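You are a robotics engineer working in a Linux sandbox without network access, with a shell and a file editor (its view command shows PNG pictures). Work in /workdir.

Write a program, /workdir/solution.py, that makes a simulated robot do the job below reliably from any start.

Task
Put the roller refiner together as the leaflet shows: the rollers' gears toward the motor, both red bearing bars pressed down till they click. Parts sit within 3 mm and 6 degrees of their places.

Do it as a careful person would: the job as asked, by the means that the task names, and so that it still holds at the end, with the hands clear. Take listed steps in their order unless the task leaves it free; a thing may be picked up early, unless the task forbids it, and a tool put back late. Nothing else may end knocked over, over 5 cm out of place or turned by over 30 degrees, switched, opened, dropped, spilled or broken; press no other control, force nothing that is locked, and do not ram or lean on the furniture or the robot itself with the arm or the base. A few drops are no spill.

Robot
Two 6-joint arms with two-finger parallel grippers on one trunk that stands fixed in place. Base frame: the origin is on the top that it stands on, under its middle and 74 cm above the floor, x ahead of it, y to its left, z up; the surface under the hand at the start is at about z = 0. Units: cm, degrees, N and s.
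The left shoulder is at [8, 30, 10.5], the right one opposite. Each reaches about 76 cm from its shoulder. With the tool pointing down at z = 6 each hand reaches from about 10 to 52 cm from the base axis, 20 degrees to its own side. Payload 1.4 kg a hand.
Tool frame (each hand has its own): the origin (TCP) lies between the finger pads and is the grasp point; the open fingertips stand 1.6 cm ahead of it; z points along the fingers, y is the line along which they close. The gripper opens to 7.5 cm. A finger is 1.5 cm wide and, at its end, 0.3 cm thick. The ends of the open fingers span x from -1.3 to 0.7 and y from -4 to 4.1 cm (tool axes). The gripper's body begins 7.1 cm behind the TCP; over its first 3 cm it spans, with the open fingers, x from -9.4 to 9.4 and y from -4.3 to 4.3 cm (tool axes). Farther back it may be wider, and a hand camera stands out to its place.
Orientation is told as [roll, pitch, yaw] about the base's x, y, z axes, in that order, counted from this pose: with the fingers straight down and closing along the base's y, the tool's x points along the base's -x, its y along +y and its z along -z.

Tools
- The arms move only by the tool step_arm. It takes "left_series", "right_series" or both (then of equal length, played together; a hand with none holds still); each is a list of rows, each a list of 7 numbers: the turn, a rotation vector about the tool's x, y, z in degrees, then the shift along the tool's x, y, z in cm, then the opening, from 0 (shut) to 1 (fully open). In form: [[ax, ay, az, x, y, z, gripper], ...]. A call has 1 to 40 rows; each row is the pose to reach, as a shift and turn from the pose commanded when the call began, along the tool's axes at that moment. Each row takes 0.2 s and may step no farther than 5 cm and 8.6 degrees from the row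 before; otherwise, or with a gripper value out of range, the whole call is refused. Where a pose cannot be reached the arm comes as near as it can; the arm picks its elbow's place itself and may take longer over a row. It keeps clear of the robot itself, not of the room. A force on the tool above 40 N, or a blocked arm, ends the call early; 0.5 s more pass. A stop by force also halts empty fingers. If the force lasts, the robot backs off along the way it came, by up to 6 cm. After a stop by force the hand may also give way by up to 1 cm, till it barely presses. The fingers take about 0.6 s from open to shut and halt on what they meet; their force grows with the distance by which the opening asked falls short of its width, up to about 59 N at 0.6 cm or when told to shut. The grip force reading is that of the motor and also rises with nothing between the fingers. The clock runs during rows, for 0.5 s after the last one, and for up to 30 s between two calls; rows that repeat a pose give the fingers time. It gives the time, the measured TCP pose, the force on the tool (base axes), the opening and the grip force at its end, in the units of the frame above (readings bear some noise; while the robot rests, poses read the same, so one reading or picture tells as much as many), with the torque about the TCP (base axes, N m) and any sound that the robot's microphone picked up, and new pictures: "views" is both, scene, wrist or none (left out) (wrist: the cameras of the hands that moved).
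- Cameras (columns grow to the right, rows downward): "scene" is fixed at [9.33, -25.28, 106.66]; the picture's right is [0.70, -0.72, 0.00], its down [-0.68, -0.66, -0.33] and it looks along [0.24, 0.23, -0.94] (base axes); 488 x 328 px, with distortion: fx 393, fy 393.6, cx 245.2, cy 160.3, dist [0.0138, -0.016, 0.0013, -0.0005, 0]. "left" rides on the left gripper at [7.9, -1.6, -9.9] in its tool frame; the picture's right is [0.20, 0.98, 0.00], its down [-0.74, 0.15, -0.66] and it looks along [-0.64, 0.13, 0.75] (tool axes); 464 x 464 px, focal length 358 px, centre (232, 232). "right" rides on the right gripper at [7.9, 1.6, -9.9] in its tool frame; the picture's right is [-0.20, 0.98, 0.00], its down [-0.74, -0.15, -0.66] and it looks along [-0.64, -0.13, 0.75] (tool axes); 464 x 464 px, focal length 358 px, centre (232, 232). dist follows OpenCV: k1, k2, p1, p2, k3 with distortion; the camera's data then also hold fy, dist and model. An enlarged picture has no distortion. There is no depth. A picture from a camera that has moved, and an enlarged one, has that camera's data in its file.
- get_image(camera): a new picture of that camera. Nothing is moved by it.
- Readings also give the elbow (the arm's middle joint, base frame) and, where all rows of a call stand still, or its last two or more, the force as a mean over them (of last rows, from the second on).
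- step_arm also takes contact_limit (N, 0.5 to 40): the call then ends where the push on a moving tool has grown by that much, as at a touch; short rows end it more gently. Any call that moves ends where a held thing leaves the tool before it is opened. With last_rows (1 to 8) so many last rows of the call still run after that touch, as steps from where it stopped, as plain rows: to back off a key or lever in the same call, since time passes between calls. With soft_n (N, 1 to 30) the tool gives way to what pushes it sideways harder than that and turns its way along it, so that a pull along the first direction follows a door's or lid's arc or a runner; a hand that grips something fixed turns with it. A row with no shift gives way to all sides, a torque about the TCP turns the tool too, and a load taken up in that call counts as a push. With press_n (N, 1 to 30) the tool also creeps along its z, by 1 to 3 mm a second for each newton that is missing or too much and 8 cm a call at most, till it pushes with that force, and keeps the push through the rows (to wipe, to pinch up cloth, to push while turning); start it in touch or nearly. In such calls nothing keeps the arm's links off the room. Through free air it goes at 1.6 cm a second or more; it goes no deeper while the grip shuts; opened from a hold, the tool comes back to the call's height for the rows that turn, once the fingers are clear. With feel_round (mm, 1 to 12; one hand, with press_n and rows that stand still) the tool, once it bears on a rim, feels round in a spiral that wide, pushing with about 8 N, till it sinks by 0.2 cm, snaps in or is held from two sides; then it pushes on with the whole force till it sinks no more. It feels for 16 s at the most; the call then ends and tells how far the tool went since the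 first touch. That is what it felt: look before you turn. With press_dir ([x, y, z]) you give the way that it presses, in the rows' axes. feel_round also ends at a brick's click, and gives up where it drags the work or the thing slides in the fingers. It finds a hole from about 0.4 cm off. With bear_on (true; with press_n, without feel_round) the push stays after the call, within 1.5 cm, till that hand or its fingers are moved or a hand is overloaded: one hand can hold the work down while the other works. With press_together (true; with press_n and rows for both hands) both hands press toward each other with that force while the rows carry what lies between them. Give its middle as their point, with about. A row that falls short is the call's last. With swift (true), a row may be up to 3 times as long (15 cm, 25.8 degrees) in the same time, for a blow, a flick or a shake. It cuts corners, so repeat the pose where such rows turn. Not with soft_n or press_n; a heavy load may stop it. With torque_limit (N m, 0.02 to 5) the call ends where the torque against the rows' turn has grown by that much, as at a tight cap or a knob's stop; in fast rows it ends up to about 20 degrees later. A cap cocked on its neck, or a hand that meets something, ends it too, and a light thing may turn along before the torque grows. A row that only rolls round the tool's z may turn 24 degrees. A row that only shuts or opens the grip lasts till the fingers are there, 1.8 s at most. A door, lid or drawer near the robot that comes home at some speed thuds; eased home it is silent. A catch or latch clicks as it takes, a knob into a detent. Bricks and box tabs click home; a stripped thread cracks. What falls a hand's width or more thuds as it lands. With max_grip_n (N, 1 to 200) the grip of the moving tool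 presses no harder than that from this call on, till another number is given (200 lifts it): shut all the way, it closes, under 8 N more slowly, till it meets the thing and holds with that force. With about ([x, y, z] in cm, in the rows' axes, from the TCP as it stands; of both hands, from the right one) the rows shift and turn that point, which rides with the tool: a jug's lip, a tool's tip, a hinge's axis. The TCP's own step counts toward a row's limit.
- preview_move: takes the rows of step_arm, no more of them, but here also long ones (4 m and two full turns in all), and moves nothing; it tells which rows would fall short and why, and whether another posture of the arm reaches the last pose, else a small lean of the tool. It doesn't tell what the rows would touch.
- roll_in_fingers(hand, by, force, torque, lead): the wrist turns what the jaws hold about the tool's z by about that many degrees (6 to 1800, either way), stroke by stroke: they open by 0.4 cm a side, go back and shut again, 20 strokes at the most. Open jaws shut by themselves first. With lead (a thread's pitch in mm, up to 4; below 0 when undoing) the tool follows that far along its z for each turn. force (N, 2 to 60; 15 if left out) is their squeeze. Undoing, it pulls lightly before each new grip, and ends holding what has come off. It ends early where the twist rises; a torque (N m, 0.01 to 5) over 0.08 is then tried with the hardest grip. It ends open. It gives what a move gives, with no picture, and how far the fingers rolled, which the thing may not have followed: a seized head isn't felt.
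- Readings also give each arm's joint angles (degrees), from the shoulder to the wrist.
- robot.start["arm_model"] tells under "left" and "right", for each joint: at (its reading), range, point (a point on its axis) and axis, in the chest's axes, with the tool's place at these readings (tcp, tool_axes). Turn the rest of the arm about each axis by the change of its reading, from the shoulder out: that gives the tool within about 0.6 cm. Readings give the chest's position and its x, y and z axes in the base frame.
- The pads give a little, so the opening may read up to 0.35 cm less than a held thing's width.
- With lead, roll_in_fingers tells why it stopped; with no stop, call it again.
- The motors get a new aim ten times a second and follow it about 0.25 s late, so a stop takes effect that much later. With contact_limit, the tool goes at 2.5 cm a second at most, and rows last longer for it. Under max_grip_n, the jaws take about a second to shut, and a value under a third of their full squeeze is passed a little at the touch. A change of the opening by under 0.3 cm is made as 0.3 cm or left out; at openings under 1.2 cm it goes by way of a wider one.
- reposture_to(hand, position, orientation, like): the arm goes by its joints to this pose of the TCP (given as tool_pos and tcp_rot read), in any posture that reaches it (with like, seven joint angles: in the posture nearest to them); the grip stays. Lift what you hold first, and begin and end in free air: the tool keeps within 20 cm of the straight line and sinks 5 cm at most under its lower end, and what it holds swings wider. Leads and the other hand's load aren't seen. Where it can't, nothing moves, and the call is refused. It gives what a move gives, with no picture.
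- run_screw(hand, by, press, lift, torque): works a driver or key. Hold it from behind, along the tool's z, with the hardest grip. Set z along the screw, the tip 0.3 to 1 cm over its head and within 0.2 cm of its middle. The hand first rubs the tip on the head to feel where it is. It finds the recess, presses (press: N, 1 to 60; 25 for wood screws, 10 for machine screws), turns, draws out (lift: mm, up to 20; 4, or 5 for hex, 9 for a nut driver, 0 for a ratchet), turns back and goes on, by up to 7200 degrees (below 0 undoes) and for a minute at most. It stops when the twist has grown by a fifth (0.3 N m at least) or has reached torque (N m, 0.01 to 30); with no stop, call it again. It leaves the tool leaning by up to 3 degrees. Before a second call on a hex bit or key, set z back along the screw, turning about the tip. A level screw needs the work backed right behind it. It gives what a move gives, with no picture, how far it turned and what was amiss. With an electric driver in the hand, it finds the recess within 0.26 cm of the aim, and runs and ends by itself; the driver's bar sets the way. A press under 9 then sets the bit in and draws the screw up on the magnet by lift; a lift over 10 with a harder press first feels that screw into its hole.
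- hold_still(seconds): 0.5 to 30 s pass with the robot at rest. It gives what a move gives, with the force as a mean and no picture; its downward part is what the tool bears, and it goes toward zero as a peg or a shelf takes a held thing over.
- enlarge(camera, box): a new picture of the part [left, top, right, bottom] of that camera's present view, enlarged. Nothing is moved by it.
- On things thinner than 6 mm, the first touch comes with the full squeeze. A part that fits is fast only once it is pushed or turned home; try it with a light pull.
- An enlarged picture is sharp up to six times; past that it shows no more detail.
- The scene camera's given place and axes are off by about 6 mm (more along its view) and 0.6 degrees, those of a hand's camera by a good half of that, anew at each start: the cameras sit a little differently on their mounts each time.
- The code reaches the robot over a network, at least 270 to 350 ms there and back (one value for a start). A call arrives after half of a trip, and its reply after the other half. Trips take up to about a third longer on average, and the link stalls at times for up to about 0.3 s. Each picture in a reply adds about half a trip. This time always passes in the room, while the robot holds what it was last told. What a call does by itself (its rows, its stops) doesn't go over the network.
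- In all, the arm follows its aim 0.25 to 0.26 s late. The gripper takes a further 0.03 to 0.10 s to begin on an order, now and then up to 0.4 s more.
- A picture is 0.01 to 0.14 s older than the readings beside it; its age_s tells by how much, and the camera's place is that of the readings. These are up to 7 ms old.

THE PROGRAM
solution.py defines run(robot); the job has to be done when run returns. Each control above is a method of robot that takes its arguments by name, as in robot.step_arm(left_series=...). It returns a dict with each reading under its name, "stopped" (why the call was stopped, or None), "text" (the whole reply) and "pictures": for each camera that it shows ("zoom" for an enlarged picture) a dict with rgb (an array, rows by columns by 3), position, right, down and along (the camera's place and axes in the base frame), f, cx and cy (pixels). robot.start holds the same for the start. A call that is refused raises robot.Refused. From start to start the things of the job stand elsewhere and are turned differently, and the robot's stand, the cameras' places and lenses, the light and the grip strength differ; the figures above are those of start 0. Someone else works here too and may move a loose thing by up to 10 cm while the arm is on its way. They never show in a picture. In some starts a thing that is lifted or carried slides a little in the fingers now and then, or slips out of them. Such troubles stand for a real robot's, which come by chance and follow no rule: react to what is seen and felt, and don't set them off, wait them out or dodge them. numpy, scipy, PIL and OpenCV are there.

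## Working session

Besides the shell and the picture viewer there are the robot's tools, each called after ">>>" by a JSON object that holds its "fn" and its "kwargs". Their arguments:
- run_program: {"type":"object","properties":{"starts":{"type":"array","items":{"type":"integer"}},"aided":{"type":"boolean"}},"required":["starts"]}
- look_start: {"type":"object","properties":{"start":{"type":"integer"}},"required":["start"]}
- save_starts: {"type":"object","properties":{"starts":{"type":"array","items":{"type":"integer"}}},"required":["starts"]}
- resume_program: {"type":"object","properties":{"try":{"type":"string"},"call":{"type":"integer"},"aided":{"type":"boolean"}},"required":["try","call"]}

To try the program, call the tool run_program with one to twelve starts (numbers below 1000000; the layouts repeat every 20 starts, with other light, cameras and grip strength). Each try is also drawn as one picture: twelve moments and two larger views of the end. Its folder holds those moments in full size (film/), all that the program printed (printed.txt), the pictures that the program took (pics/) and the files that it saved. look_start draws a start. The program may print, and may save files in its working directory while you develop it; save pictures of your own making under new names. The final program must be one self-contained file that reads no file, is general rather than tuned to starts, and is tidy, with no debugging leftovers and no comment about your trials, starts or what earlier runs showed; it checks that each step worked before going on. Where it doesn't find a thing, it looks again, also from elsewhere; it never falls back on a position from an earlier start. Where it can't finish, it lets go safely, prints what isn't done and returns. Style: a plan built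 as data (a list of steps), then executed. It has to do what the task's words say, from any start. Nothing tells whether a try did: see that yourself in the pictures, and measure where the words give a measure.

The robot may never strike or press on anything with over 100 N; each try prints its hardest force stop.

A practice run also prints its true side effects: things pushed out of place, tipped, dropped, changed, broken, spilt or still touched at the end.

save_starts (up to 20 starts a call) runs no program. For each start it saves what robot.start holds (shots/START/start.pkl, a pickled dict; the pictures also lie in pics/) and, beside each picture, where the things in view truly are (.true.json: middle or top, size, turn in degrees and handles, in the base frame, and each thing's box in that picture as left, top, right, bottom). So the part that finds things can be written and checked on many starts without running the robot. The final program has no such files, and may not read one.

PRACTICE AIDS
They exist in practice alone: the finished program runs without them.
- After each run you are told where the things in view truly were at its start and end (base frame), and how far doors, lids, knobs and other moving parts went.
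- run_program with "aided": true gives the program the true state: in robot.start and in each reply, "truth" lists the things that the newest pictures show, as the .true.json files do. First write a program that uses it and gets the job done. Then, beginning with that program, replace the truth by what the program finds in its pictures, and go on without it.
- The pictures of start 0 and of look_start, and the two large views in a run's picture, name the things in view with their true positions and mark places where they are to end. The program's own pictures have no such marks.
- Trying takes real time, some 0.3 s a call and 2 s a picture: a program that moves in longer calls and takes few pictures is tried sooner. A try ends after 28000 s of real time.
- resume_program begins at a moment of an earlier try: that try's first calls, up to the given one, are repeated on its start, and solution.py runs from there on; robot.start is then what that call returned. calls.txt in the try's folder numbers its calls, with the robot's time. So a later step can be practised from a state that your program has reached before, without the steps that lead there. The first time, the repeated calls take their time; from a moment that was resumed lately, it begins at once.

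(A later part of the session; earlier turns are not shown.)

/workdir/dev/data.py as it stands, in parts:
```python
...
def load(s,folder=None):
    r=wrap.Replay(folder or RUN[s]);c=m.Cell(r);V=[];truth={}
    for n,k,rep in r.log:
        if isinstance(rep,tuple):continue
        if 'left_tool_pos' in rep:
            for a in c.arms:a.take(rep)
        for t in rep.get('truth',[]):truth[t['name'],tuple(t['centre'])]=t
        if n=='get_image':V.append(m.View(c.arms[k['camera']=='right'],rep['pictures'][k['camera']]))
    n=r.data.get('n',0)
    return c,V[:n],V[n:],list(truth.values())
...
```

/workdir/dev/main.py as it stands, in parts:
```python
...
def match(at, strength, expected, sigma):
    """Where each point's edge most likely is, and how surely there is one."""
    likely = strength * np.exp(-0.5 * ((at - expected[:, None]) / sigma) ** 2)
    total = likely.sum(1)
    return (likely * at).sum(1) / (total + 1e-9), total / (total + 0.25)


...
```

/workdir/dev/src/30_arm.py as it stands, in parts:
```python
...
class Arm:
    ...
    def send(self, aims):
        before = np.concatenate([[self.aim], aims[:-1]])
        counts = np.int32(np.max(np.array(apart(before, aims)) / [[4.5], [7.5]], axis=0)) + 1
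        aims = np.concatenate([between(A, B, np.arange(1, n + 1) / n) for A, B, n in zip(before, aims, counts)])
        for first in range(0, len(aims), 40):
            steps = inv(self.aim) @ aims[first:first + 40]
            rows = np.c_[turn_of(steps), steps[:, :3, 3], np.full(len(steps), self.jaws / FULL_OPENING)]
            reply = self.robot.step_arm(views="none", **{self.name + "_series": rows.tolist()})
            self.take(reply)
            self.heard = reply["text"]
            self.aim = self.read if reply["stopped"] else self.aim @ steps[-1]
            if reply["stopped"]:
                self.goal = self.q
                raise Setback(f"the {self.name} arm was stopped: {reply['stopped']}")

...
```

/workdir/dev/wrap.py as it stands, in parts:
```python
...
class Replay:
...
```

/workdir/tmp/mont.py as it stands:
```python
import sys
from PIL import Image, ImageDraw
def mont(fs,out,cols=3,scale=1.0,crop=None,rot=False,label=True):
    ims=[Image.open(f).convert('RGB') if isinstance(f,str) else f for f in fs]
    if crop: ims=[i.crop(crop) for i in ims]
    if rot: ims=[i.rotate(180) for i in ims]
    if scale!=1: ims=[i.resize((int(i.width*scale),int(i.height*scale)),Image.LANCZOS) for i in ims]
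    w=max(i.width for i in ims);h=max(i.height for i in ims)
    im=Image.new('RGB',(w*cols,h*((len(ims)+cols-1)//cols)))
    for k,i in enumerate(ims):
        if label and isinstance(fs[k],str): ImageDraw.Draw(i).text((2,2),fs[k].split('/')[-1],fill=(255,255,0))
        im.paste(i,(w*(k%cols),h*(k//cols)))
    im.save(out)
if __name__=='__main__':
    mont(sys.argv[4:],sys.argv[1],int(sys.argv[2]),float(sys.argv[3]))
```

```bash
cd /workdir && python3 - <<'E'
p='dev/src/30_arm.py';s=open(p).read()
s=s.replace('''self.aim = self.read if reply["stopped"] else self.aim @ steps[-1]''','''self.aim = self.read if reply["stopped"] else aims[first:first + 40][-1]''')
open(p,'w').write(s)
E
cat > tr <<'E'
#!/bin/bash
# tr RUN [from-pattern] : trace after the survey
f=$(ls -d /workdir/runs/$1*|head -1); awk -v p="${2:-Step: set the pan}" '$0~p{on=1} on' $f/trace.txt | sed -e 's/  */ /g' -e 's/\[ /[/g' -e 's/ \]/]/g' -e 's/sight_//' -e 's/score/s/' -e 's/worth/w/' | cut -c1-${3:-170}
E
chmod +x tr; ./tr 019_start0 | head -70
```

```text
[70] ## Step: set the pan between the walls
[70] plan_pick 5.9 left g1 open 2.5 part [30.31 23.23 0.84] 0.4s
[71] travel left to [27.2 31.62 10.07] qerr [-0.41 0.44 -0.55 -0.25 -0.45 0.32] 0.0s
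[73] l settle2 0.37 to [27.19 31.62 10.11] err [-0.13 -0.07 -0.1] 0.47deg F [-1. 0. -1.] sag [0.12 -0.12 -0.07 -0.22 -0.02 0.04]
[74] fit#38 part PAN s 0.32 w 9.5 moved [-0.39 -0.15 0.25] [0.4 2.4 0.1]
[76] l settle2 4.47 to [28.76 31.47 5.87] err [0.07 0.04 0.04] 0.34deg F [-1. -1. -3.] sag [0.1 0. -0.1 -0.05 0.08 0.16]
[77] fit#39 part PAN s 0.30 w 9.2 moved [0.21 0.07 -0.21] [-0.2 -0.5 0.2]
[79] l settle2 0.30 to [28.91 31.55 5.62] err [0.05 0.02 0.04] 0.17deg F [1. 0. 1.] sag [0.11 0.03 -0.07 0.02 0.16 0.2]
[80] l approach1 2.62 to [29.79 31.58 3.18] err [0.03 -0.03 -0.01] 0.24deg F [0. 0. 2.]
[81] set_jaws left 0.00 -> 0.23 0.0s
[82] l approach1 6.50 to [29.82 31.48 9.61] err [-0.25 -0.04 -0.11] 0.51deg F [-1. -0. -4.]
[83] fit#40 load PAN s 0.42 w 13.3 moved [0.75 0.17 -0.63] [-0.1 -2.3 -0.4]
[84] travel left to [34.27 6.74 15.56] qerr [0.12 -0.29 1.11 -0.1 -0.03 0.62] 0.1s
[87] l settle3 0.55 to [34.27 6.74 15.56] err [-0.06 0.04 -0.09] 0.34deg F [-2. 4. -5.] sag [0.09 -0.43 -0.54 -0.44 0.45 -0.18]
[88] travel right to [41.43 -12.18 21.73] qerr [-0.29 -0.37 0.16 0.2 0.28 0.33] 0.0s
[88] watch camera [9.55 -22.82 24.3] own [-11.83 6.33 21.67] 0.7s
[89] fit#41 refiner REFINER s 0.37 w 9.0 moved [-0. 0.09 0.13] [-0.2 -0.1 0.1]
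[90] fit#42 refiner REFINER s 0.36 w 13.4 moved [-0.19 0.27 0.09] [0.3 0.2 0.4]
[90] fit#43 load PAN s 0.34 w 10.1 moved [-0.04 -0.01 -0.01] [0.1 0.2 -0.5]
[90] fit#44 gauge PAN s 0.26 w 9.2 moved [-0.41 -0.06 0.33] [0.9 1.1 1.7]
[90] at [-0.44 -0.13 12.77] yaw 91.2 up [1.5 1.7] true [-0.5 -0.1 12.8] yaw 1 tilt 3
[96] l settle6 0.72 to [34.78 6.96 15.05] err [0.06 0.02 0.03] 0.14deg F [2. -1. -1.] sag [0.07 -0.45 -0.42 -0.67 0.4 -0.24]
[97] fit#45 refiner REFINER s 0.37 w 8.1 moved [0.01 0.06 0.14] [-0.2 -0.1 0.2]
[98] fit#46 refiner REFINER s 0.36 w 13.1 moved [-0.19 0.27 0.08] [0.3 0.3 0.4]
[98] fit#47 load PAN s 0.37 w 11.2 moved [0.2 0.05 -0.14] [-0. -0.7 0.6]
[98] fit#48 gauge PAN s 0.26 w 9.2 moved [-0.61 -0.09 0.45] [0.9 1.9 1.]
[98] at [0.02 0.01 12.57] yaw 89.9 up [-0.1 0.] true [0. 0. 12.6] yaw 0 tilt 1
[99] l approach1 1.03 to [34.81 6.96 14.05] err [-0.01 0.01 0.17] 0.14deg F [3. -2. 1.]
[100] l approach1 1.24 to [34.81 6.96 12.99] err [-0.02 0.01 0.06] 0.22deg F [2. -3. -0.]
[101] l approach1 1.12 to [34.81 6.96 11.92] err [0.12 -0.03 -0.02] 0.33deg F [1. -1. -1.]
[102] fit#49 refiner REFINER s 0.40 w 13.8 moved [-0.02 0.03 0.05] [-0.1 0.6 -0.1]
[103] fit#50 refiner REFINER s 0.30 w 9.3 moved [-0.19 0.28 0.08] [0.4 0.3 0.3]
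[103] fit#51 load PAN s 0.33 w 9.5 moved [-0.1 -0.03 0.05] [0.3 0.2 0.]
[103] fit#52 gauge PAN s 0.26 w 9.3 moved [-0.44 -0.08 0.35] [0.6 1.8 0.5]
[103] at [0.18 -0.02 9.41] yaw 90.0 up [-0.2 -0.6] true [0.1 0. 9.5] yaw 0 tilt 1
[105] l settle2 0.16 to [34.77 6.95 11.93] err [-0.03 0.05 -0.07] 0.29deg F [-0. 0. -2.] sag [0.04 -0.49 -0.51 -0.66 0.34 -0.48]
[106] l approach1 0.91 to [34.77 6.95 10.95] err [0.11 -0.08 0.07] 0.27deg F [2. -2. 0.]
[107] l approach1 1.06 to [34.77 6.95 9.96] err [0.05 -0.05 0.14] 0.33deg F [1. -0. 1.]
[108] l approach1 1.12 to [34.77 6.95 8.98] err [0.12 -0.03 0.12] 0.49deg F [0. -0. 1.]
[109] l approach1 1.11 to [34.77 6.95 8.] err [0.19 -0.13 0.11] 0.49deg F [-1. 0. -0.]
[110] l approach1 1.12 to [34.77 6.95 7.01] err [0.07 -0.04 0.06] 0.49deg F [0. -1. 0.]
[111] l approach1 1.05 to [34.77 6.95 6.03] err [0.09 -0.05 0.19] 0.49deg F [0. -1. -1.]
[112] fit#53 refiner REFINER s 0.38 w 16.9 moved [-0. -0.01 -0.03] [-0.1 0.3 -0.]
[113] fit#54 refiner REFINER s 0.36 w 13.7 moved [-0.19 0.33 0.05] [0.4 0.1 0.3]
[113] fit#55 load PAN s 0.23 w 5.7 moved [0.02 0.33 -0.] [0.8 0.3 1.]
[113] fit#56 gauge PAN s 0.26 w 7.7 moved [-0.63 -0.43 0.41] [-0.2 1.7 -0.4]
[113] at [0.04 -0.01 3.84] yaw 90.3 up [-0.3 0.3] true [0.1 0. 3.8] yaw 0 tilt 1
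[119] l settle6 0.30 to [34.87 6.9 5.92] err [-0.05 0.07 -0.01] 0.18deg F [-1. 1. -3.] sag [0.03 -0.51 -0.28 -0.64 0.38 -0.28]
[120] l approach1 0.85 to [34.87 6.9 5.07] err [0.04 -0.12 0.12] 0.21deg F [2. -1. 1.]
[121] l approach1 0.98 to [34.87 6.9 4.22] err [0.51 0.75 0.72] 6.05deg F [-0. -7. 3.]
[122] fit#57 refiner REFINER s 0.32 w 13.4 moved [0.27 0.23 -0.11] [-0. 0.1 0.3]
[123] fit#58 refiner REFINER s 0.36 w 13.8 moved [-0.19 0.33 0.07] [0.6 0.3 0.2]
[123] fit#59 load PAN s 0.22 w 5.2 moved [-0.22 -0.08 -0.01] [2.2 -4.8 -1.1]
[123] fit#60 gauge PAN s 0.24 w 6.0 moved [-0.09 -0.34 -0.44] [1.7 1.2 -2.4]
[123] at [0.27 0.4 2.46] yaw 84.7 up [-1.1 -2.5] true [0.1 0.4 3.4] yaw -2 tilt 7
[123] ## down pan [0.27 0.39 0.36] 5.976499535211571
[124] l approach1 1.67 to [34.38 7.17 6.19] err [1.01 0.48 -1.25] 5.98deg F [-0. -7. 3.]
[124] ## setback: -282.337039077534 is not a number from -150 to 150
[125] l approach1 10.12 to [34.87 6.9 15.02] err [0.51 0.75 -10.08] 6.05deg F [-0. -7. 3.]
[125] ## setback: -277.96813293142725 is not a number from -150 to 150
[126] l approach1 10.12 to [34.87 6.9 15.02] err [0.51 0.75 -10.08] 6.05deg F [-0. -7. 3.]
[126] ## setback: -223.0938853287796 is not a number from -150 to 150
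[126] ## Not done: set the pan between the walls; lay a roller into the chute's end slots; lay a roller into the middle slots; lay a roller into the last slots; click a b
```

```bash
cd /workdir && ./tr 019_start4 | head -40; ./py -c "import main"
```

```text
[70] ## Step: set the pan between the walls
[70] plan_pick 5.9 right g6 open 2.5 part [21.9 21.94 0.22] 0.4s
[71] travel left to [25.82 43.66 26.69] qerr [-0.49 0.21 -0.41 0.49 -0.47 0.16] 0.0s
[72] travel right to [19.45 13.46 9.55] qerr [-0.41 -1.1 0.76 -0.35 -0.66 -0.52] 0.1s
[74] r settle2 0.34 to [19.3 13.45 9.89] err [0. -0.06 0.07] 0.21deg F [-0. -3. -2.] sag [0.04 -0.08 0.28 -0.35 0.06 0.07]
[75] fit#43 part PAN s 0.06 w -1.3 moved [-1.05 -1.27 -1.75] [-2.2 6.7 -2.2]
[75] ## setback: the pan isn't where it was
[76] r approach1 0.29 to [19.55 13.25 10.] err [-0.13 0.09 -0.38] 0.38deg F [-1. 5. 1.]
[77] travel right to [25.83 -43.09 26.1] qerr [-0.08 -0.03 0.53 -0.3 -0.32 0.09] 0.0s
[78] travel left to [17.58 17.99 19.59] qerr [-0.3 0.17 -0.24 -0.44 -0.45 -0.18] 0.0s
[80] travel left to [24.31 22.42 22.94] qerr [0.4 -0.09 0.47 0.18 -0.4 1.01] 0.0s
[82] travel left to [26.29 24.33 18.89] qerr [-0.07 -0.33 -0.28 0.22 -0.52 0.21] 0.0s
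[83] fit#44 recognise PAN s 0.29 w 11.5 moved [0.36 0.07 -1.34] [-8. 2.7 -1.4]
[83] plan_pick 11.6 left g25 open 1.3 part [16.14 28.48 -0.36] 1.6s
[84] travel left to [13.63 19.7 7.83] qerr [0.71 -0.4 -0.13 -0.32 0.45 0.17] 0.0s
[86] l settle2 0.14 to [13.6 19.7 7.88] err [-0.06 0.1 -0.1] 0.29deg F [-0. 0. -0.] sag [0.12 -0.03 -0.18 -0.15 -0.05 0.39]
[87] fit#45 part PAN s 0.31 w 9.2 moved [0.72 0.2 -0.21] [-0.4 -5.4 -0.2]
[89] l settle2 5.27 to [16.64 20.17 3.54] err [-0.01 -0.1 0.12] 0.39deg F [-0. 0. 0.] sag [0.33 0.15 -0.03 -0.21 -0.02 0.32]
[90] fit#46 part PAN s 0.24 w 6.2 moved [-0.52 -0.06 0.49] [0.3 0.7 0.7]
[92] l settle2 0.49 to [16.27 20.1 3.99] err [0.05 0.06 -0.15] 0.22deg F [-0. 1. -2.] sag [-0.04 0.06 -0.3 0.21 -0.11 -0.11]
[93] l approach1 2.44 to [17.84 20.23 1.91] err [-0.02 -0.03 0.14] 0.41deg F [-1. -1. 0.]
[94] set_jaws left 0.00 -> 0.20 0.0s
[95] l approach1 6.50 to [17.84 20.21 8.51] err [0.01 0. -3.17] 0.74deg F [0. -0. -2.]
[95] ## setback: the left arm was stopped: stopped in row 6 (left hand): the held thing left the tool; the commanded pose is now the measured one
[96] l approach1 3.17 to [17.84 20.21 8.51] err [-0.01 0.03 -0.02] 0.20deg F [-1. 0. -2.]
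[97] travel left to [36.28 -10.04 14.9] qerr [-0.51 -0.76 0.09 0.19 -0.72 -0.79] 0.0s
[99] l settle2 0.69 to [36.28 -10.04 14.9] err [0.04 -0.11 0.12] 0.08deg F [2. -3. 1.] sag [-0. -0.85 1.62 -0.89 -0.07 -0.01]
[100] travel right to [42.17 -21.29 15.77] qerr [-0.12 -0.14 0.96 -0.72 0.16 -0.62] 0.0s
[100] watch camera [12.42 -26.04 24.77] own [-11.46 -10.25 17.49] 0.2s
[101] fit#47 refiner REFINER s 0.33 w 8.1 moved [0.13 0.21 0.05] [-0.2 -0.2 -0.1]
[102] fit#48 refiner REFINER s 0.35 w 14.0 moved [-0.47 0.13 0.04] [-0.1 0.3 0.2]
[102] fit#49 load PAN s 0.20 w 4.2 moved [-0.62 -0.21 -0.44] [-0.7 4. -0.1]
[102] fit#50 gauge PAN s 0.12 w 1.2 moved [0.34 0.08 -0.13] [-0.8 -0.3 -2.1]
[102] at [-0.3 -0.48 12.09] yaw -92.0 up [1.2 -4.] true [-19.3 29.8 -0.1] yaw 185 tilt 0
[108] l settle6 0.80 to [36.77 -9.66 15.46] err [0.02 -0.07 -0.18] 0.20deg F [2. -4. 2.] sag [0.02 -0.18 0.28 -0.13 -0. 0.1]
[109] fit#51 refiner REFINER s 0.42 w 10.2 moved [0.07 0.18 0.07] [-0.4 -0.1 -0.4]
[110] fit#52 refiner REFINER s 0.35 w 14.0 moved [-0.46 0.11 0.04] [-0.1 0.3 0.2]
[110] fit#53 load PAN s 0.21 w 5.1 moved [0.17 -0.56 -0.89] [-2.3 2.9 -3.]
[110] fit#54 gauge PAN s 0.13 w 1.9 moved [0.05 -0.01 -0.03] [-0.1 -0.1 -0.2]
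[110] at [-0.04 -0.72 11.58] yaw -90.6 up [1.6 -2.9] true [-19.3 29.8 -0.1] yaw 185 tilt 0
```

>>> {"fn": "run_program", "kwargs": {"starts": [0,2,3], "aided": true}}

```text
start 0: the program ran to its end; ended at 595 s after 245 calls; force stops 0; side effects: wr tray is still touched; picture: runs/020_start0/film.png
truly, at the start (base frame, cm): drip pan middle [30.3, 23.0, 1.7], turned -90.0 degrees; refiner roller middle [42.6, 16.0, 4.0], turned -90.0 degrees; refiner roller middle [42.6, 23.0, 4.0], turned -90.0 degrees; refiner roller middle [42.6, 30.0, 4.0], turned -90.0 degrees; feed hopper middle [45.2, -21.7, 3.0], turned -66.0 degrees; take-off chute middle [49.5, -39.2, 1.7], turned 82.0 degrees; bearing bar middle [36.3, -25.3, 1.5], turned -99.0 degrees; bearing bar middle [15.2, -9.2, 0.6], turned -123.0 degrees; roller refiner middle [38.1, -2.1, 6.2], turned -90.0 degrees; roller kit board middle [37.5, -2.5, 2.2], turned -90.0 degrees; refiner leaflet middle [65.5, 1.2, 13.3], turned -93.0 degrees
truly, at the end (base frame, cm): drip pan middle [30.0, -37.0, 25.8], turned -125.0 degrees; refiner roller middle [42.6, 16.0, 4.0], turned -90.0 degrees; refiner roller middle [42.6, 23.0, 4.0], turned -90.0 degrees; refiner roller middle [42.6, 30.0, 4.0], turned -90.0 degrees; feed hopper middle [45.2, -21.7, 3.0], turned -66.0 degrees; take-off chute middle [49.5, -39.2, 1.7], turned 82.0 degrees; bearing bar middle [36.3, -25.4, 1.5], turned -99.0 degrees; bearing bar middle [15.2, -9.2, 0.6], turned -123.0 degrees
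Step: look over the table
Step: set the pan between the walls
down pan [-0.39  0.08 -0.79] 41.83214470936768
  setback: the left arm falls short
  setback: the pan isn't in the fingers
  setback: the pan isn't to be seen
Not done: set the pan between the walls; lay a roller into the chute's end slots; lay a roller into the middle slots; lay a roller into the last slots; click a bar onto the motor's wall; click a bar onto the front wall; set the hopper on the tall pins; set the chute on the low pins
calls 246 pics 87 real 904 cpu 33

start 2: the program ran to its end; ended at 317 s after 129 calls; force stops 0; side effects: wr tray is still touched; picture: runs/020_start2/film.png
truly, at the start (base frame, cm): drip pan middle [19.3, 10.0, 1.7], turned -136.0 degrees; refiner roller middle [37.6, 6.0, 4.0], turned -90.0 degrees; refiner roller middle [37.6, 13.0, 4.0], turned -90.0 degrees; refiner roller middle [37.6, 20.0, 4.0], turned -90.0 degrees; feed hopper middle [36.1, -33.5, 3.0], turned 16.0 degrees; take-off chute middle [46.1, -48.7, 1.6], turned -31.0 degrees; bearing bar middle [31.6, -50.2, 1.6], turned 27.0 degrees; bearing bar middle [18.5, -39.8, 1.5], turned -78.0 degrees; roller refiner middle [33.1, -12.1, 6.2], turned -90.0 degrees; refiner leaflet middle [60.3, -7.8, 13.3], turned -89.0 degrees; roller kit board middle [32.5, -12.5, 2.2], turned -90.0 degrees
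truly, at the end (base frame, cm): drip pan middle [29.3, -11.4, 13.3], turned 90.0 degrees; refiner roller middle [37.6, 6.0, 4.0], turned -90.0 degrees; refiner roller middle [37.6, 13.0, 4.0], turned -90.0 degrees; refiner roller middle [37.6, 20.0, 4.0], turned -90.0 degrees; feed hopper middle [36.1, -33.5, 3.0], turned 16.0 degrees; take-off chute middle [46.1, -48.7, 1.6], turned -31.0 degrees; bearing bar middle [31.6, -50.2, 1.6], turned 27.0 degrees; bearing bar middle [18.5, -39.8, 1.5], turned -78.0 degrees; roller refiner middle [33.1, -12.1, 6.2], turned -90.0 degrees; roller kit board middle [32.5, -12.5, 2.2], turned -90.0 degrees; refiner leaflet middle [60.3, -7.8, 13.3], turned -89.0 degrees
Step: look over the table
Step: set the pan between the walls
  setback: the left camera doesn't see the refiner well
  setback: the left arm finds no place to watch from
  setback: the left arm finds no place to watch from
Not done: set the pan between the walls; lay a roller into the chute's end slots; lay a roller into the middle slots; lay a roller into the last slots; click a bar onto the motor's wall; click a bar onto the front wall; set the hopper on the tall pins; set the chute on the low pins
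calls 130 pics 44 real 400 cpu 19

start 3: the program ran to its end; ended at 249 s after 87 calls; force stops 0; side effects: wr tray is still touched; picture: runs/020_start3/film.png
truly, at the start (base frame, cm): drip pan middle [20.2, 18.4, 1.5], turned -25.0 degrees; refiner roller middle [42.6, 16.0, 4.0], turned -90.0 degrees; refiner roller middle [42.6, 23.0, 4.0], turned -90.0 degrees; refiner roller middle [42.6, 30.0, 4.0], turned -90.0 degrees; feed hopper middle [42.3, -23.6, 3.0], turned -26.0 degrees; take-off chute middle [46.2, -37.6, 2.6], turned -75.0 degrees; bearing bar middle [34.7, -34.2, 1.5], turned -117.0 degrees; bearing bar middle [15.2, -10.9, 0.6], turned -97.0 degrees; roller refiner middle [38.1, -2.1, 6.2], turned -90.0 degrees; roller kit board middle [37.5, -2.5, 2.2], turned -90.0 degrees; refiner leaflet middle [66.7, -9.5, 13.3], turned -97.0 degrees
truly, at the end (base frame, cm): drip pan middle [18.3, 10.7, 17.2], turned 30.0 degrees; refiner roller middle [42.6, 16.0, 4.0], turned -90.0 degrees; refiner roller middle [42.6, 23.0, 4.0], turned -90.0 degrees; refiner roller middle [42.6, 30.0, 4.0], turned -90.0 degrees; feed hopper middle [42.3, -23.6, 3.0], turned -26.0 degrees; take-off chute middle [46.2, -37.6, 2.6], turned -75.0 degrees; bearing bar middle [34.7, -34.2, 1.5], turned -117.0 degrees; roller refiner middle [38.1, -2.1, 6.2], turned -90.0 degrees; roller kit board middle [37.5, -2.5, 2.2], turned -90.0 degrees; refiner leaflet middle [66.7, -9.5, 13.3], turned -97.0 degrees
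Step: look over the table
Step: set the pan between the walls
  setback: the right arm doesn't reach there
  setback: the right arm doesn't reach there
  setback: the right arm doesn't reach there
Not done: set the pan between the walls; lay a roller into the chute's end slots; lay a roller into the middle slots; lay a roller into the last slots; click a bar onto the motor's wall; click a bar onto the front wall; set the hopper on the tall pins; set the chute on the low pins
calls 88 pics 35 real 294 cpu 23
```

```bash
cd /workdir && ./tr 020_start0 "watch camera" | grep -v "refiner REF" | head -48; echo; ./tr 020_start3 | head -24
```

```text
[88] watch camera [9.51 -22.85 24.16] own [-11.93 6.25 21.64] 0.8s
[90] fit#43 load PAN s 0.34 w 10.2 moved [-0.04 -0.01 -0.] [-0. 0.2 -0.5]
[90] fit#44 gauge PAN s 0.25 w 8.7 moved [-0.48 -0.09 0.37] [1. 1.3 1.6]
[90] at [-0.47 -0.19 12.81] yaw 91.3 up [1.4 1.9] true [-0.5 -0.2 12.9] yaw 1 tilt 3
[93] l settle3 0.79 to [34.68 7.03 14.95] err [0.05 0.03 0.04] 0.23deg F [-2. 1. -3.] sag [0.07 -0.39 -0.62 -0.57 0.47 -0.19]
[95] fit#47 load PAN s 0.36 w 10.8 moved [0.17 0.04 -0.12] [0.1 -0.6 0.7]
[95] fit#48 gauge PAN s 0.25 w 8.8 moved [-0.6 -0.1 0.44] [0.7 2. 1.1]
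[95] at [0.02 0.05 12.53] yaw 90.0 up [0. -0.1] true [0. 0.1 12.6] yaw 0 tilt 0
[96] l approach1 1.00 to [34.71 7. 13.99] err [-0. -0.05 -0.01] 0.16deg F [1. -0. -2.]
[97] l approach1 1.06 to [34.71 7. 12.93] err [0.11 0. 0.24] 0.11deg F [3. -4. 0.]
[98] l approach1 1.31 to [34.71 7. 11.86] err [0.11 -0.04 0.13] 0.19deg F [2. -2. -1.]
[100] fit#51 load PAN s 0.32 w 9.3 moved [-0.1 -0.02 0.06] [0.3 0.3 0.]
[100] fit#52 gauge PAN s 0.26 w 9.6 moved [-0.42 -0.08 0.31] [0.7 1.5 0.5]
[100] at [0.12 -0.04 9.53] yaw 89.7 up [-0. -0.7] true [0. -0.1 9.6] yaw 0 tilt 0
[103] l settle3 0.19 to [34.67 6.99 11.88] err [0.04 -0.01 0.01] 0.09deg F [2. -1. -1.] sag [0.06 -0.45 -0.56 -0.51 0.27 -0.35]
[104] l approach1 1.00 to [34.67 6.99 10.89] err [-0. -0.02 0.05] 0.22deg F [1. -1. -1.]
[105] l approach1 1.03 to [34.67 6.99 9.91] err [0.03 -0.01 -0.04] 0.30deg F [1. -1. 0.]
[106] l approach1 0.94 to [34.67 6.99 8.93] err [0.15 -0.07 0.16] 0.41deg F [-0. -0. 0.]
[107] l approach1 1.16 to [34.67 6.99 7.94] err [0.07 -0.05 0.11] 0.26deg F [1. 0. 0.]
[108] l approach1 1.09 to [34.67 6.99 6.96] err [0.1 -0.09 0.1] 0.35deg F [1. 1. -0.]
[109] l approach1 1.09 to [34.67 6.99 5.98] err [0.08 -0.13 0.18] 0.47deg F [0. 0. 1.]
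[111] fit#55 load PAN s 0.26 w 6.7 moved [-0.12 -0.04 0.03] [-0.2 -0.3 -0.8]
[111] fit#56 gauge PAN s 0.25 w 7.1 moved [-0.45 -0.08 0.35] [0.7 2.2 1.4]
[111] at [0.08 -0. 3.89] yaw 90.4 up [-0.2 0.3] true [0.2 0. 3.9] yaw 1 tilt 1
[113] l settle2 0.36 to [34.73 6.87 5.79] err [0.05 -0.02 0.11] 0.16deg F [-2. 1. -2.] sag [0.02 -0.45 -0.35 -0.68 0.24 -0.27]
[114] l approach1 0.96 to [34.73 6.87 4.94] err [0.05 0.01 0.12] 0.42deg F [1. 0. 0.]
[115] l approach1 0.98 to [34.73 6.87 4.09] err [0.12 -0.07 0.4] 0.65deg F [1. 0. 4.]
[117] fit#59 load PAN s 0.20 w 3.2 moved [-0.89 0.01 -0.55] [0.2 45.1 -0.4]
[117] fit#60 gauge PAN s 0.14 w 1.4 moved [-0.14 0.01 -0.07] [1.3 -0.4 -0.4]
[117] at [-0.39 0.08 1.31] yaw 89.0 up [-0.5 38.2] true [0.2 0. 2.3] yaw 0 tilt 0
[117] ## down pan [-0.39 0.08 -0.79] 41.83214470936768
[118] l approach1 1.96 to [33.59 6.7 5.99] err [0.96 0.03 1.77] 3.45deg F [3. 3. 4.]
[120] fit#63 load PAN s 0.32 w 7.5 moved [-0.87 -0.01 -0.01] [2.2 -1. 0.8]
[120] fit#64 gauge PAN s 0.25 w 6.5 moved [-0.31 -0.07 0.08] [-0.4 -0.9 0.1]
[120] at [0.11 0.1 5.64] yaw 90.8 up [-0.8 -4.1] true [0.2 0.1 5.6] yaw 1 tilt 5
[126] l settle6 1.98 to [34.65 6.63 5.78] err [0.23 0.23 1.16] 1.70deg F [-19. 14. 26.] sag [0.82 5. 1.27 -2.82 5. -3.75]
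[126] ## setback: the left arm falls short
[127] l approach1 7.95 to [34.73 6.87 14.89] err [-0. -1.34 -3.97] 7.47deg F [-3. 2. -3.]
[128] travel right to [25.24 -43.89 27.32] qerr [0.26 0.42 -0.63 0.11 -0.28 -0.57] 0.0s
[129] travel left to [29.69 12.3 23.07] qerr [0.99 5.95 1.06 -2.53 5.07 -3.77] 0.1s
[130] fit#65 load PAN s 0.53 w 14.1 moved [0.65 -0.47 -0.2] [-0.2 1.7 0.8]
[131] travel right to [19.84 -4.22 20.07] qerr [-0.43 -0.39 -0.34 -0.25 0.22 -0.48] 0.0s
[133] r settle2 0.30 to [19.84 -4.35 20.4] err [-0.05 -0.01 -0.04] 0.13deg F [0. -1. -0.] sag [-0.12 0.05 -0.07 0. -0.14 -0.09]
[134] fit#66 part PAN s 0.33 w 9.9 moved [-0.76 0.34 -0.14] [-3.5 -3.7 -0.2]
[136] r settle2 4.08 to [18.89 -2.51 16.84] err [-0.01 -0.07 -0.03] 0.10deg F [0. 0. -2.] sag [-0.05 0.1 -0.15 -0.07 -0.11 -0.01]
[137] fit#67 part PAN s 0.34 w 10.9 moved [0.05 -0.15 0.21] [2.1 -1.5 0.3]
[139] r settle2 0.25 to [18.94 -2.75 16.64] err [0.02 0.03 0.1] 0.35deg F [-1. 0. 0.] sag [0.1 0.18 -0.12 0.02 0.15 0.15]
[140] r approach1 2.68 to [19.12 -1.85 14.2] err [0.13 0.01 0.01] 0.23deg F [1. -0. 2.]

[71] ## Step: set the pan between the walls
[71] plan_pick 5.8 left g1 open 2.5 part [20.82 18.36 0.06] 0.5s
[72] travel left to [28.83 17.09 10.04] qerr [0.17 -0.41 0.6 -0.36 0.22 -0.39] 0.0s
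[74] l settle2 0.16 to [28.82 17.07 9.96] err [-0.03 0.1 -0.05] 0.20deg F [-1. 0. -1.] sag [-0.05 0.02 -0.11 -0.04 0.13 -0.02]
[75] fit#43 part PAN s 0.31 w 8.7 moved [-0.27 -0.53 -0.22] [-5.6 2.1 -0.1]
[77] l settle2 5.09 to [28.42 15.59 5.08] err [-0.01 -0.08 0.02] 0.23deg F [-2. 0. 0.] sag [0.08 -0.12 0.06 -0.16 0.08 -0.09]
[78] fit#44 part PAN s 0.29 w 7.9 moved [-0.04 -0.13 0.2] [2.1 -0.3 0.5]
[80] l settle2 0.19 to [28.38 15.37 5.24] err [-0.03 0.07 -0.12] 0.20deg F [0. 2. -0.] sag [-0.09 -0.17 -0.14 -0.05 -0.03 -0.15]
[81] l approach1 2.51 to [28.15 14.47 2.81] err [0.11 0.12 0.25] 0.42deg F [2. 2. 4.]
[82] set_jaws left 0.00 -> 0.25 0.0s
[83] l approach1 6.50 to [27.86 14.75 9.48] err [0.15 0.12 -0.08] 0.51deg F [0. 0. -3.]
[84] fit#45 load PAN s 0.47 w 15.0 moved [0.5 1.62 0.46] [31.4 -16.2 4.9]
[85] travel left to [25.59 15.21 17.82] qerr [-0.04 0.48 -0.27 0.86 -0.93 0.97] 0.0s
[86] fit#46 load PAN s 0.17 w 3.1 moved [0.5 -0.37 -0.38] [-19.8 -12.4 1.1]
[87] travel right to [12.14 6.2 24.02] qerr [-29.14 -14.89 15.96 -8.95 5.75 11.35] 0.0s
[87] r settle0 17.86 to [16.5 1.87 38.8] err [10.8 -6.14 -12.83] 41.54deg F [-1. -1. 0.] sag [0. 0. 0. 0. 0. 0.]
[87] ## setback: the right arm doesn't reach there
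[87] r approach0 0.00 to [27.3 -4.27 25.97] err [0. 0. 0.] 0.00deg F [-1. -1. 0.]
[87] ## setback: the right arm doesn't reach there
[87] r approach0 0.00 to [27.3 -4.27 25.97] err [0. 0. 0.] 0.00deg F [-1. -1. 0.]
[87] ## setback: the right arm doesn't reach there
[87] ## Not done: set the pan between the walls; lay a roller into the chute's end slots; lay a roller into the middle slots; lay a roller into the last slots; click a ba
```

```bash
cd /workdir && cat > tmp/u4.py <<'E'
from data import *
r=wrap.Replay('runs/020_start3')
for i in (87,):
    n,k,rep=r.log[i];print(n,len(k['right_series']),rep['text'][:700])
for i in(78,84,86):print([t for t in r.log[i][2]['truth'] if t['name']=='drip pan'])
E
./py tmp/u4.py; ./py dev/show.py 020_start3 43:47 1 4; cp tmp/m0.png tmp/m1.png; ./py dev/show.py 020_start0 44,56,60 1.1 3
```

```text
step_arm 27 time: 248.5
left_tool_pos: [25.44, 15.23, 18.02]
left_tcp_rot: [-7.7, -46.4, -55.3]
left_wrist_force: [0.3, -1.4, 0.4]
left_moment: [0.11, -0.09, 0.02]
left_opening: 0.23
left_grasp_force: 60.4
left_joint angles: [21.0, -31.4, 0.0, 122.8, 51.6, 59.0, -27.0]
left_elbow: [-5.0, 34.2, 33.01]
right_tool_pos: [26.6, -4.08, 26.28]
right_tcp_rot: [1.9, -25.4, 77.9]
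right_wrist_force: [-0.8, -0.7, 0.1]
right_moment: [0.03, -0.01, -0.04]
right_opening: 2.48
right_grasp_force: 0.2
right_joint angles: [47.9, 10.1, 0.0, 61.1, 87.3, 76.0, -27.7]
right_elbow: [10.39, -25.12, 36.52]
right hand out of reach, approached as far as the arm can: row 20 (row 20: joint 4 at its end (1 is at the shoulder); short b
[{'name': 'drip pan', 'centre': [20.2, 18.4, 1.5], 'size': [17.0, 7.4, 1.6], 'yaw': -25.0, 'tilt': 4, 'foot_top_z': [0.0, 2.9]}]
[{'name': 'drip pan', 'centre': [20.4, 18.3, 7.5], 'size': [17.0, 7.4, 1.6], 'yaw': -24.0, 'tilt': 4, 'foot_top_z': [6.1, 8.9]}]
[{'name': 'drip pan', 'centre': [18.3, 10.6, 17.2], 'size': [17.0, 7.4, 1.6], 'yaw': 30.0, 'tilt': 26, 'foot_top_z': [14.1, 20.3]}]
```

View /workdir/tmp/m1.png

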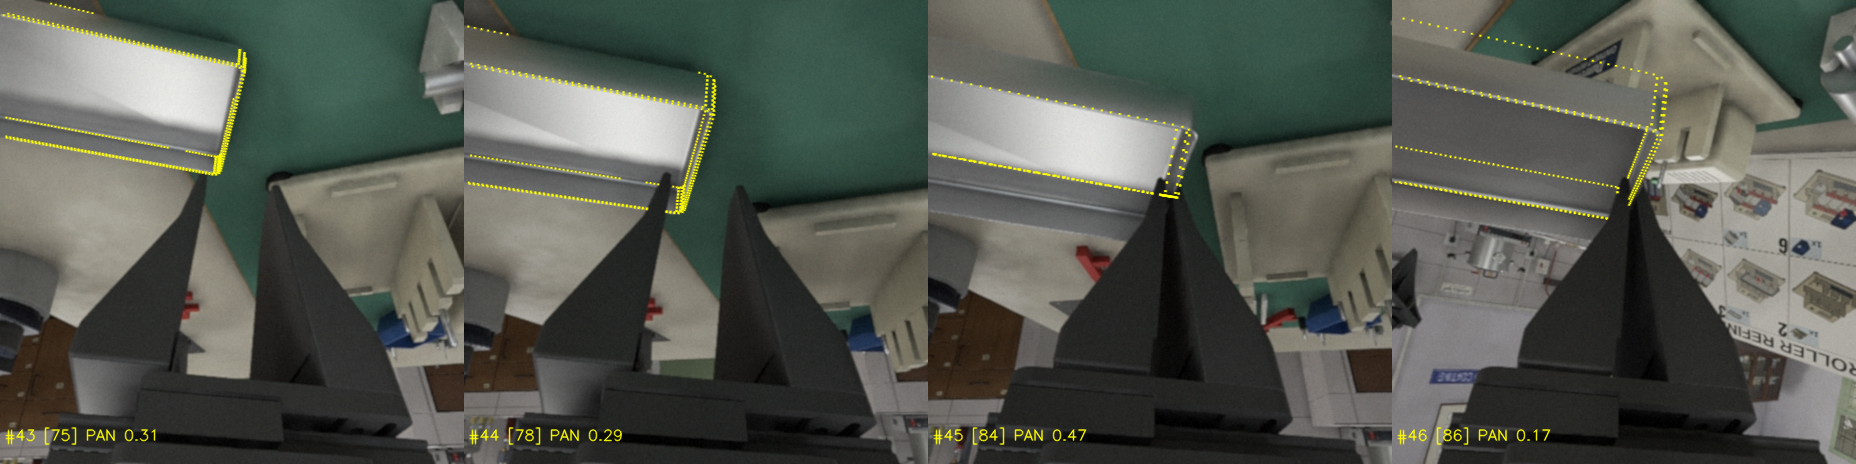

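View /workdir/tmp/m0.png

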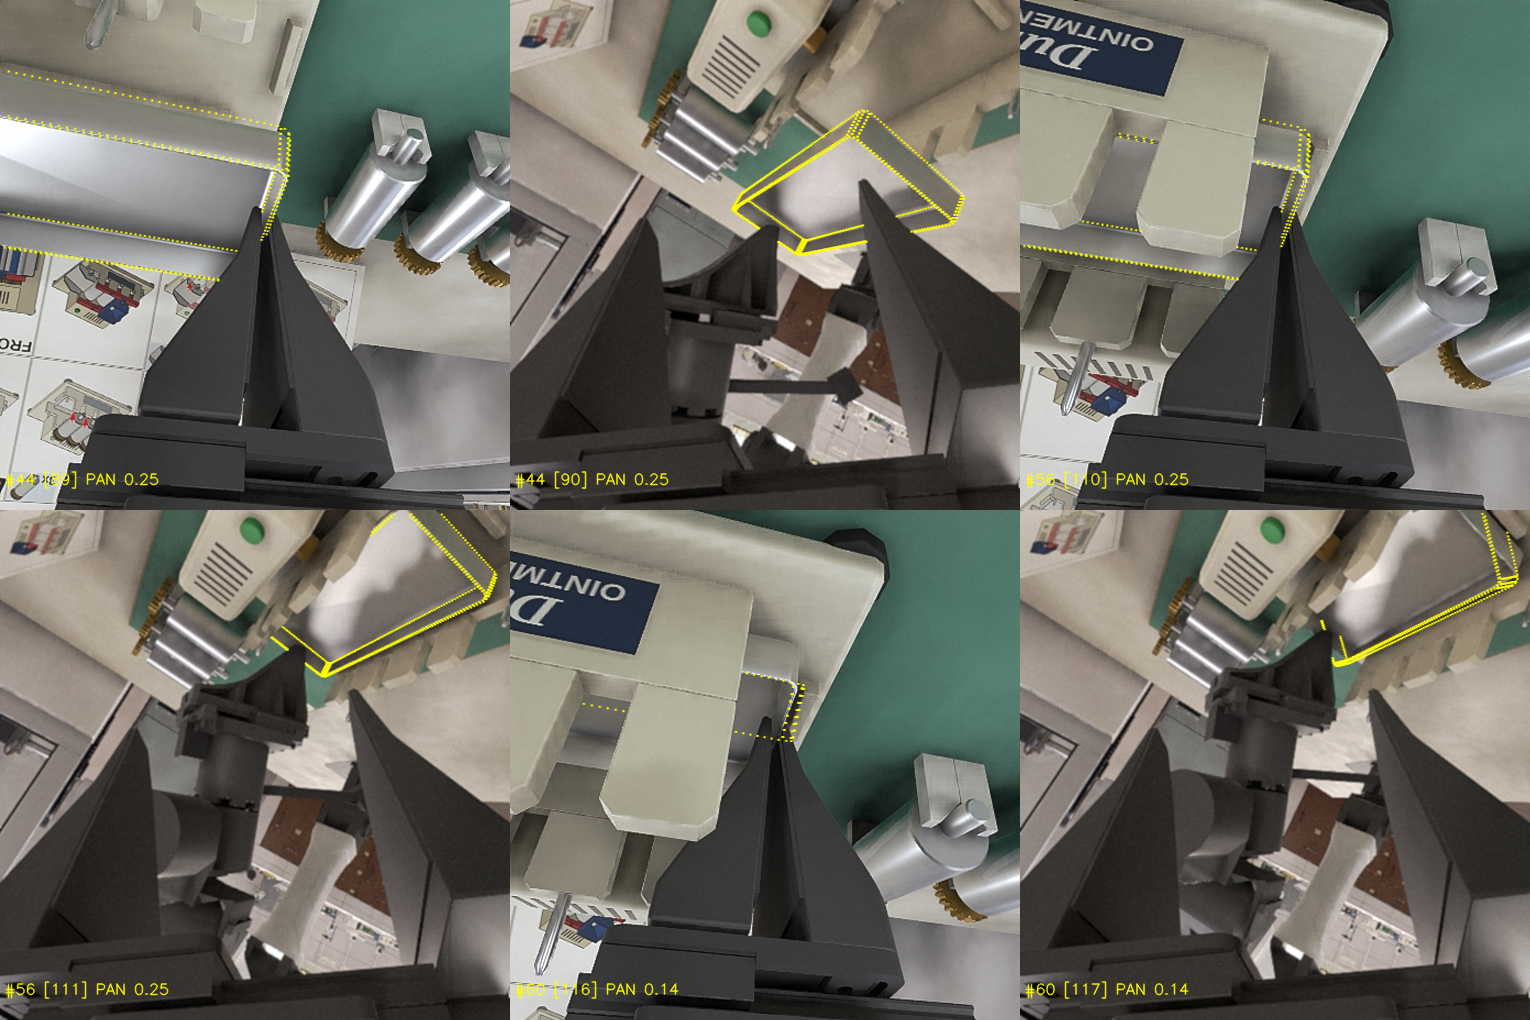

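```bash
cd /workdir && cat > tmp/u4.py <<'E'
from data import *
r=wrap.Replay('runs/020_start3')
n,k,rep=r.log[87];print(rep['text'][560:1600]);print(rep['stopped'],list(rep))
import re,collections
C=collections.Counter()
for f in glob.glob('runs/0[012]*_start*/log.pkl'):
    if int(f[5:8])<14:continue
    for n,k,rep in pickle.load(open(f,'rb'))['log']:
        if isinstance(rep,dict) and n!='get_image' and 'text' in rep:
            for l in rep['text'].split('\n'):
                if not re.match(r'(left|right)[_ ](tool|tcp|wrist|moment|open|grasp|joint|elbow)|time|chest|truth',l):C[re.sub(r'-?[\d.]+','#',l)[:200]]+=1
for l,c in C.most_common(20):print(c,l)
E
./py tmp/u4.py; ./tr 020_start2 "watch camera" | head
```

```text
-25.12, 36.52]
right hand out of reach, approached as far as the arm can: row 20 (row 20: joint 4 at its end (1 is at the shoulder); short by 1.9 cm and 5.0 degrees)
right joints allow a turn about the tool's z of: [150.0, -90.0]
chest position: [0.0, -0.01, 10.5]
chest axes: [[1.0, 0.0, 0.0], [0.0, 1.0, 0.0], [0.0, 0.0, 1.0]]
None ['stopped', 'text', 'time', 'left_tool_pos', 'left_tcp_rot', 'left_wrist_force', 'left_moment', 'left_opening', 'left_grasp_force', 'left_joint angles', 'left_elbow', 'right_tool_pos', 'right_tcp_rot', 'right_wrist_force', 'right_moment', 'right_opening', 'right_grasp_force', 'right_joint angles', 'right_elbow', 'right hand out of reach, approached as far as the arm can', "right joints allow a turn about the tool's z of", 'chest position', 'chest axes', 'truth', 'pictures']
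493 left_mean force: [#, #, #]
493 right_mean force: [#, #, #]
1 right hand out of reach, approached as far as the arm can: row # (row #: joint # at its end (# is at the shoulder); short by # cm and # degrees)
1 the right upper arm leant on something, up to # N
1 stopped in row # (left hand): the held thing left the tool; the commanded pose is now the measured one
[89] watch camera [-13.71 30.54 20.68] own [-11.89 10.14 20.42] 0.2s
[90] fit#41 refiner REFINER s 0.38 w 11.6 moved [0.38 -0.04 0.31] [-0.1 -0.2 0.1]
[91] fit#42 refiner REFINER s 0.28 w 9.2 moved [0.07 -0.09 0.09] [-0.1 0.4 0.2]
[91] fit#43 load PAN s 0.36 w 10.5 moved [0.11 -0.03 -0.1] [0.1 -0.2 0.4]
[91] fit#44 gauge PAN s 0.30 w 10.6 moved [-0.32 0.05 0.23] [-0.1 1. -0.1]
[91] at [-0.63 0.01 12.39] yaw 90.0 up [0. 1.2] true [-0.7 0.1 12.4] yaw 180 tilt 2
[95] r settle4 0.63 to [30.52 -3.24 15.32] err [0.04 -0.01 -0.03] 0.14deg F [0. 0. -1.] sag [-0.13 -0.21 -0.33 0.11 0.36 -0.42]
[96] fit#45 refiner REFINER s 0.37 w 9.9 moved [0.32 -0. 0.34] [-0.2 -0.2 0.3]
[97] fit#46 refiner REFINER s 0.28 w 9.6 moved [0.07 -0.06 0.09] [-0.1 0.4 0.2]
[97] fit#47 load PAN s 0.38 w 11.5 moved [0.01 0. -0.02] [0.2 -0.1 -0.]
```

```bash
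cd /workdir && cat > tmp/u4.py <<'E'
from data import *
for f in glob.glob('runs/0[012]*_start*/log.pkl'):
    if int(f[5:8])<14:continue
    L=pickle.load(open(f,'rb'))['log']
    for i,(n,k,rep) in enumerate(L):
        if isinstance(rep,dict) and 'leant' in rep.get('text',''):
            print(f,i,n,list(k),[l for l in rep['text'].split('\n') if 'leant' in l],rep['right_joint angles'],rep['right_elbow'],rep['left_elbow'],rep['left_tool_pos'],rep['right_tool_pos']);
            j=max(j for j in range(i) if 'right_elbow' in L[j][2]);print(L[j][2]['right_joint angles'],L[j][2]['right_elbow'])
E
./py tmp/u4.py; ./tr 020_start2 "watch camera" | grep -v approach| tail -n +11 | head -30
```

```text
runs/020_start0/log.pkl 214 step_arm ['views', 'right_series'] ['the right upper arm leant on something, up to 5 N'] [69.0, -30.0, 0.0, 114.9, 77.3, 93.8, -86.4] [1.99, -40.5, 33.4] [0.29, 25.89, 35.29] [28.11, 43.79, 25.01] [18.15, -13.6, 18.87]
[-19.5, -35.0, 0.0, 120.5, 68.8, 104.1, -112.6] [-6.4, -25.6, 32.09]
[97] fit#48 gauge PAN s 0.29 w 9.9 moved [-0.17 -0.05 0.13] [-0.9 0.4 -1.1]
[97] at [0.24 -0.15 12.45] yaw 88.9 up [-0.8 -0.6] true [-0.1 0.1 12.6] yaw 180 tilt 1
[102] r settle5 0.48 to [30.18 -3.13 15.56] err [0.02 -0.03 -0.08] 0.17deg F [1. 3. -0.] sag [-0.01 -0.24 -0.74 0.44 0.45 -0.33]
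[103] fit#49 refiner REFINER s 0.37 w 9.7 moved [0.33 0.01 0.37] [-0.2 -0.2 0.2]
[104] fit#50 refiner REFINER s 0.27 w 9.3 moved [0.09 -0.06 0.1] [-0. 0.3 0.3]
[104] fit#51 load PAN s 0.38 w 11.2 moved [-0.01 -0. 0.01] [-0.1 0. -0.1]
[104] fit#52 gauge PAN s 0.28 w 9.8 moved [-0.17 -0.05 0.14] [-0.8 0.5 -1.]
[104] at [0.04 -0.06 12.5] yaw 90.2 up [-0.1 0.1] true [-0.3 0.2 12.7] yaw 182 tilt 1
[108] fit#53 refiner REFINER s 0.36 w 11.2 moved [0.29 0.07 0.23] [0.3 0.1 0.1]
[109] fit#54 refiner REFINER s 0.26 w 7.6 moved [0.09 -0.02 0.11] [0. 0.4 0.3]
[109] fit#55 load PAN s 0.34 w 9.6 moved [-0.02 0.02 -0.05] [0.6 0.2 0.2]
[109] fit#56 gauge PAN s 0.28 w 9.4 moved [-0.31 0.03 0.21] [-0.1 1. -0.3]
[109] at [-0.14 0.09 9.67] yaw 91.1 up [0.6 0.5] true [-0.2 0.1 9.7] yaw 182 tilt 1
[113] r settle4 0.45 to [30.45 -3.17 12.11] err [-0.02 -0.03 0.08] 0.14deg F [-2. -0. -3.] sag [-0.14 -0.22 -0.28 0.11 0.4 -0.42]
[120] fit#57 refiner REFINER s 0.36 w 15.9 moved [0.28 0.06 0.23] [-0.1 0.3 -0.]
[121] fit#58 refiner REFINER s 0.21 w 4.1 moved [0.15 -0.11 0.05] [0. 0.4 0.2]
[121] ## setback: the left camera doesn't see the refiner well
[123] travel left to [25.12 44.27 27.69] qerr [-0.71 -0.42 0.8 -0.59 -0.68 0.14] 0.0s
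[124] travel right to [29.92 -3.14 15.26] qerr [-0.39 -0.34 0.31 -0.64 0.05 -0.56] 0.0s
[126] r settle2 0.31 to [29.92 -3.14 15.26] err [0.07 -0. -0.1] 0.12deg F [-0. 0. -1.] sag [-0.01 -0.25 -0.44 0.34 0.51 -0.37]
[126] ## setback: the left arm finds no place to watch from
[127] travel right to [29.92 -3.14 15.26] qerr [-0.14 0.04 0.18 -0.26 -0.12 -0.05] 0.0s
[129] r settle2 0.12 to [29.92 -3.14 15.26] err [0.04 0.02 -0.06] 0.12deg F [-2. -4. -4.] sag [-0.02 -0.35 -0.46 0.42 0.44 -0.31]
[129] ## setback: the left arm finds no place to watch from
[129] ## Not done: set the pan between the walls; lay a roller into the chute's end slots; lay a roller into the middle slots; lay a roller into the last slots; click a b
```

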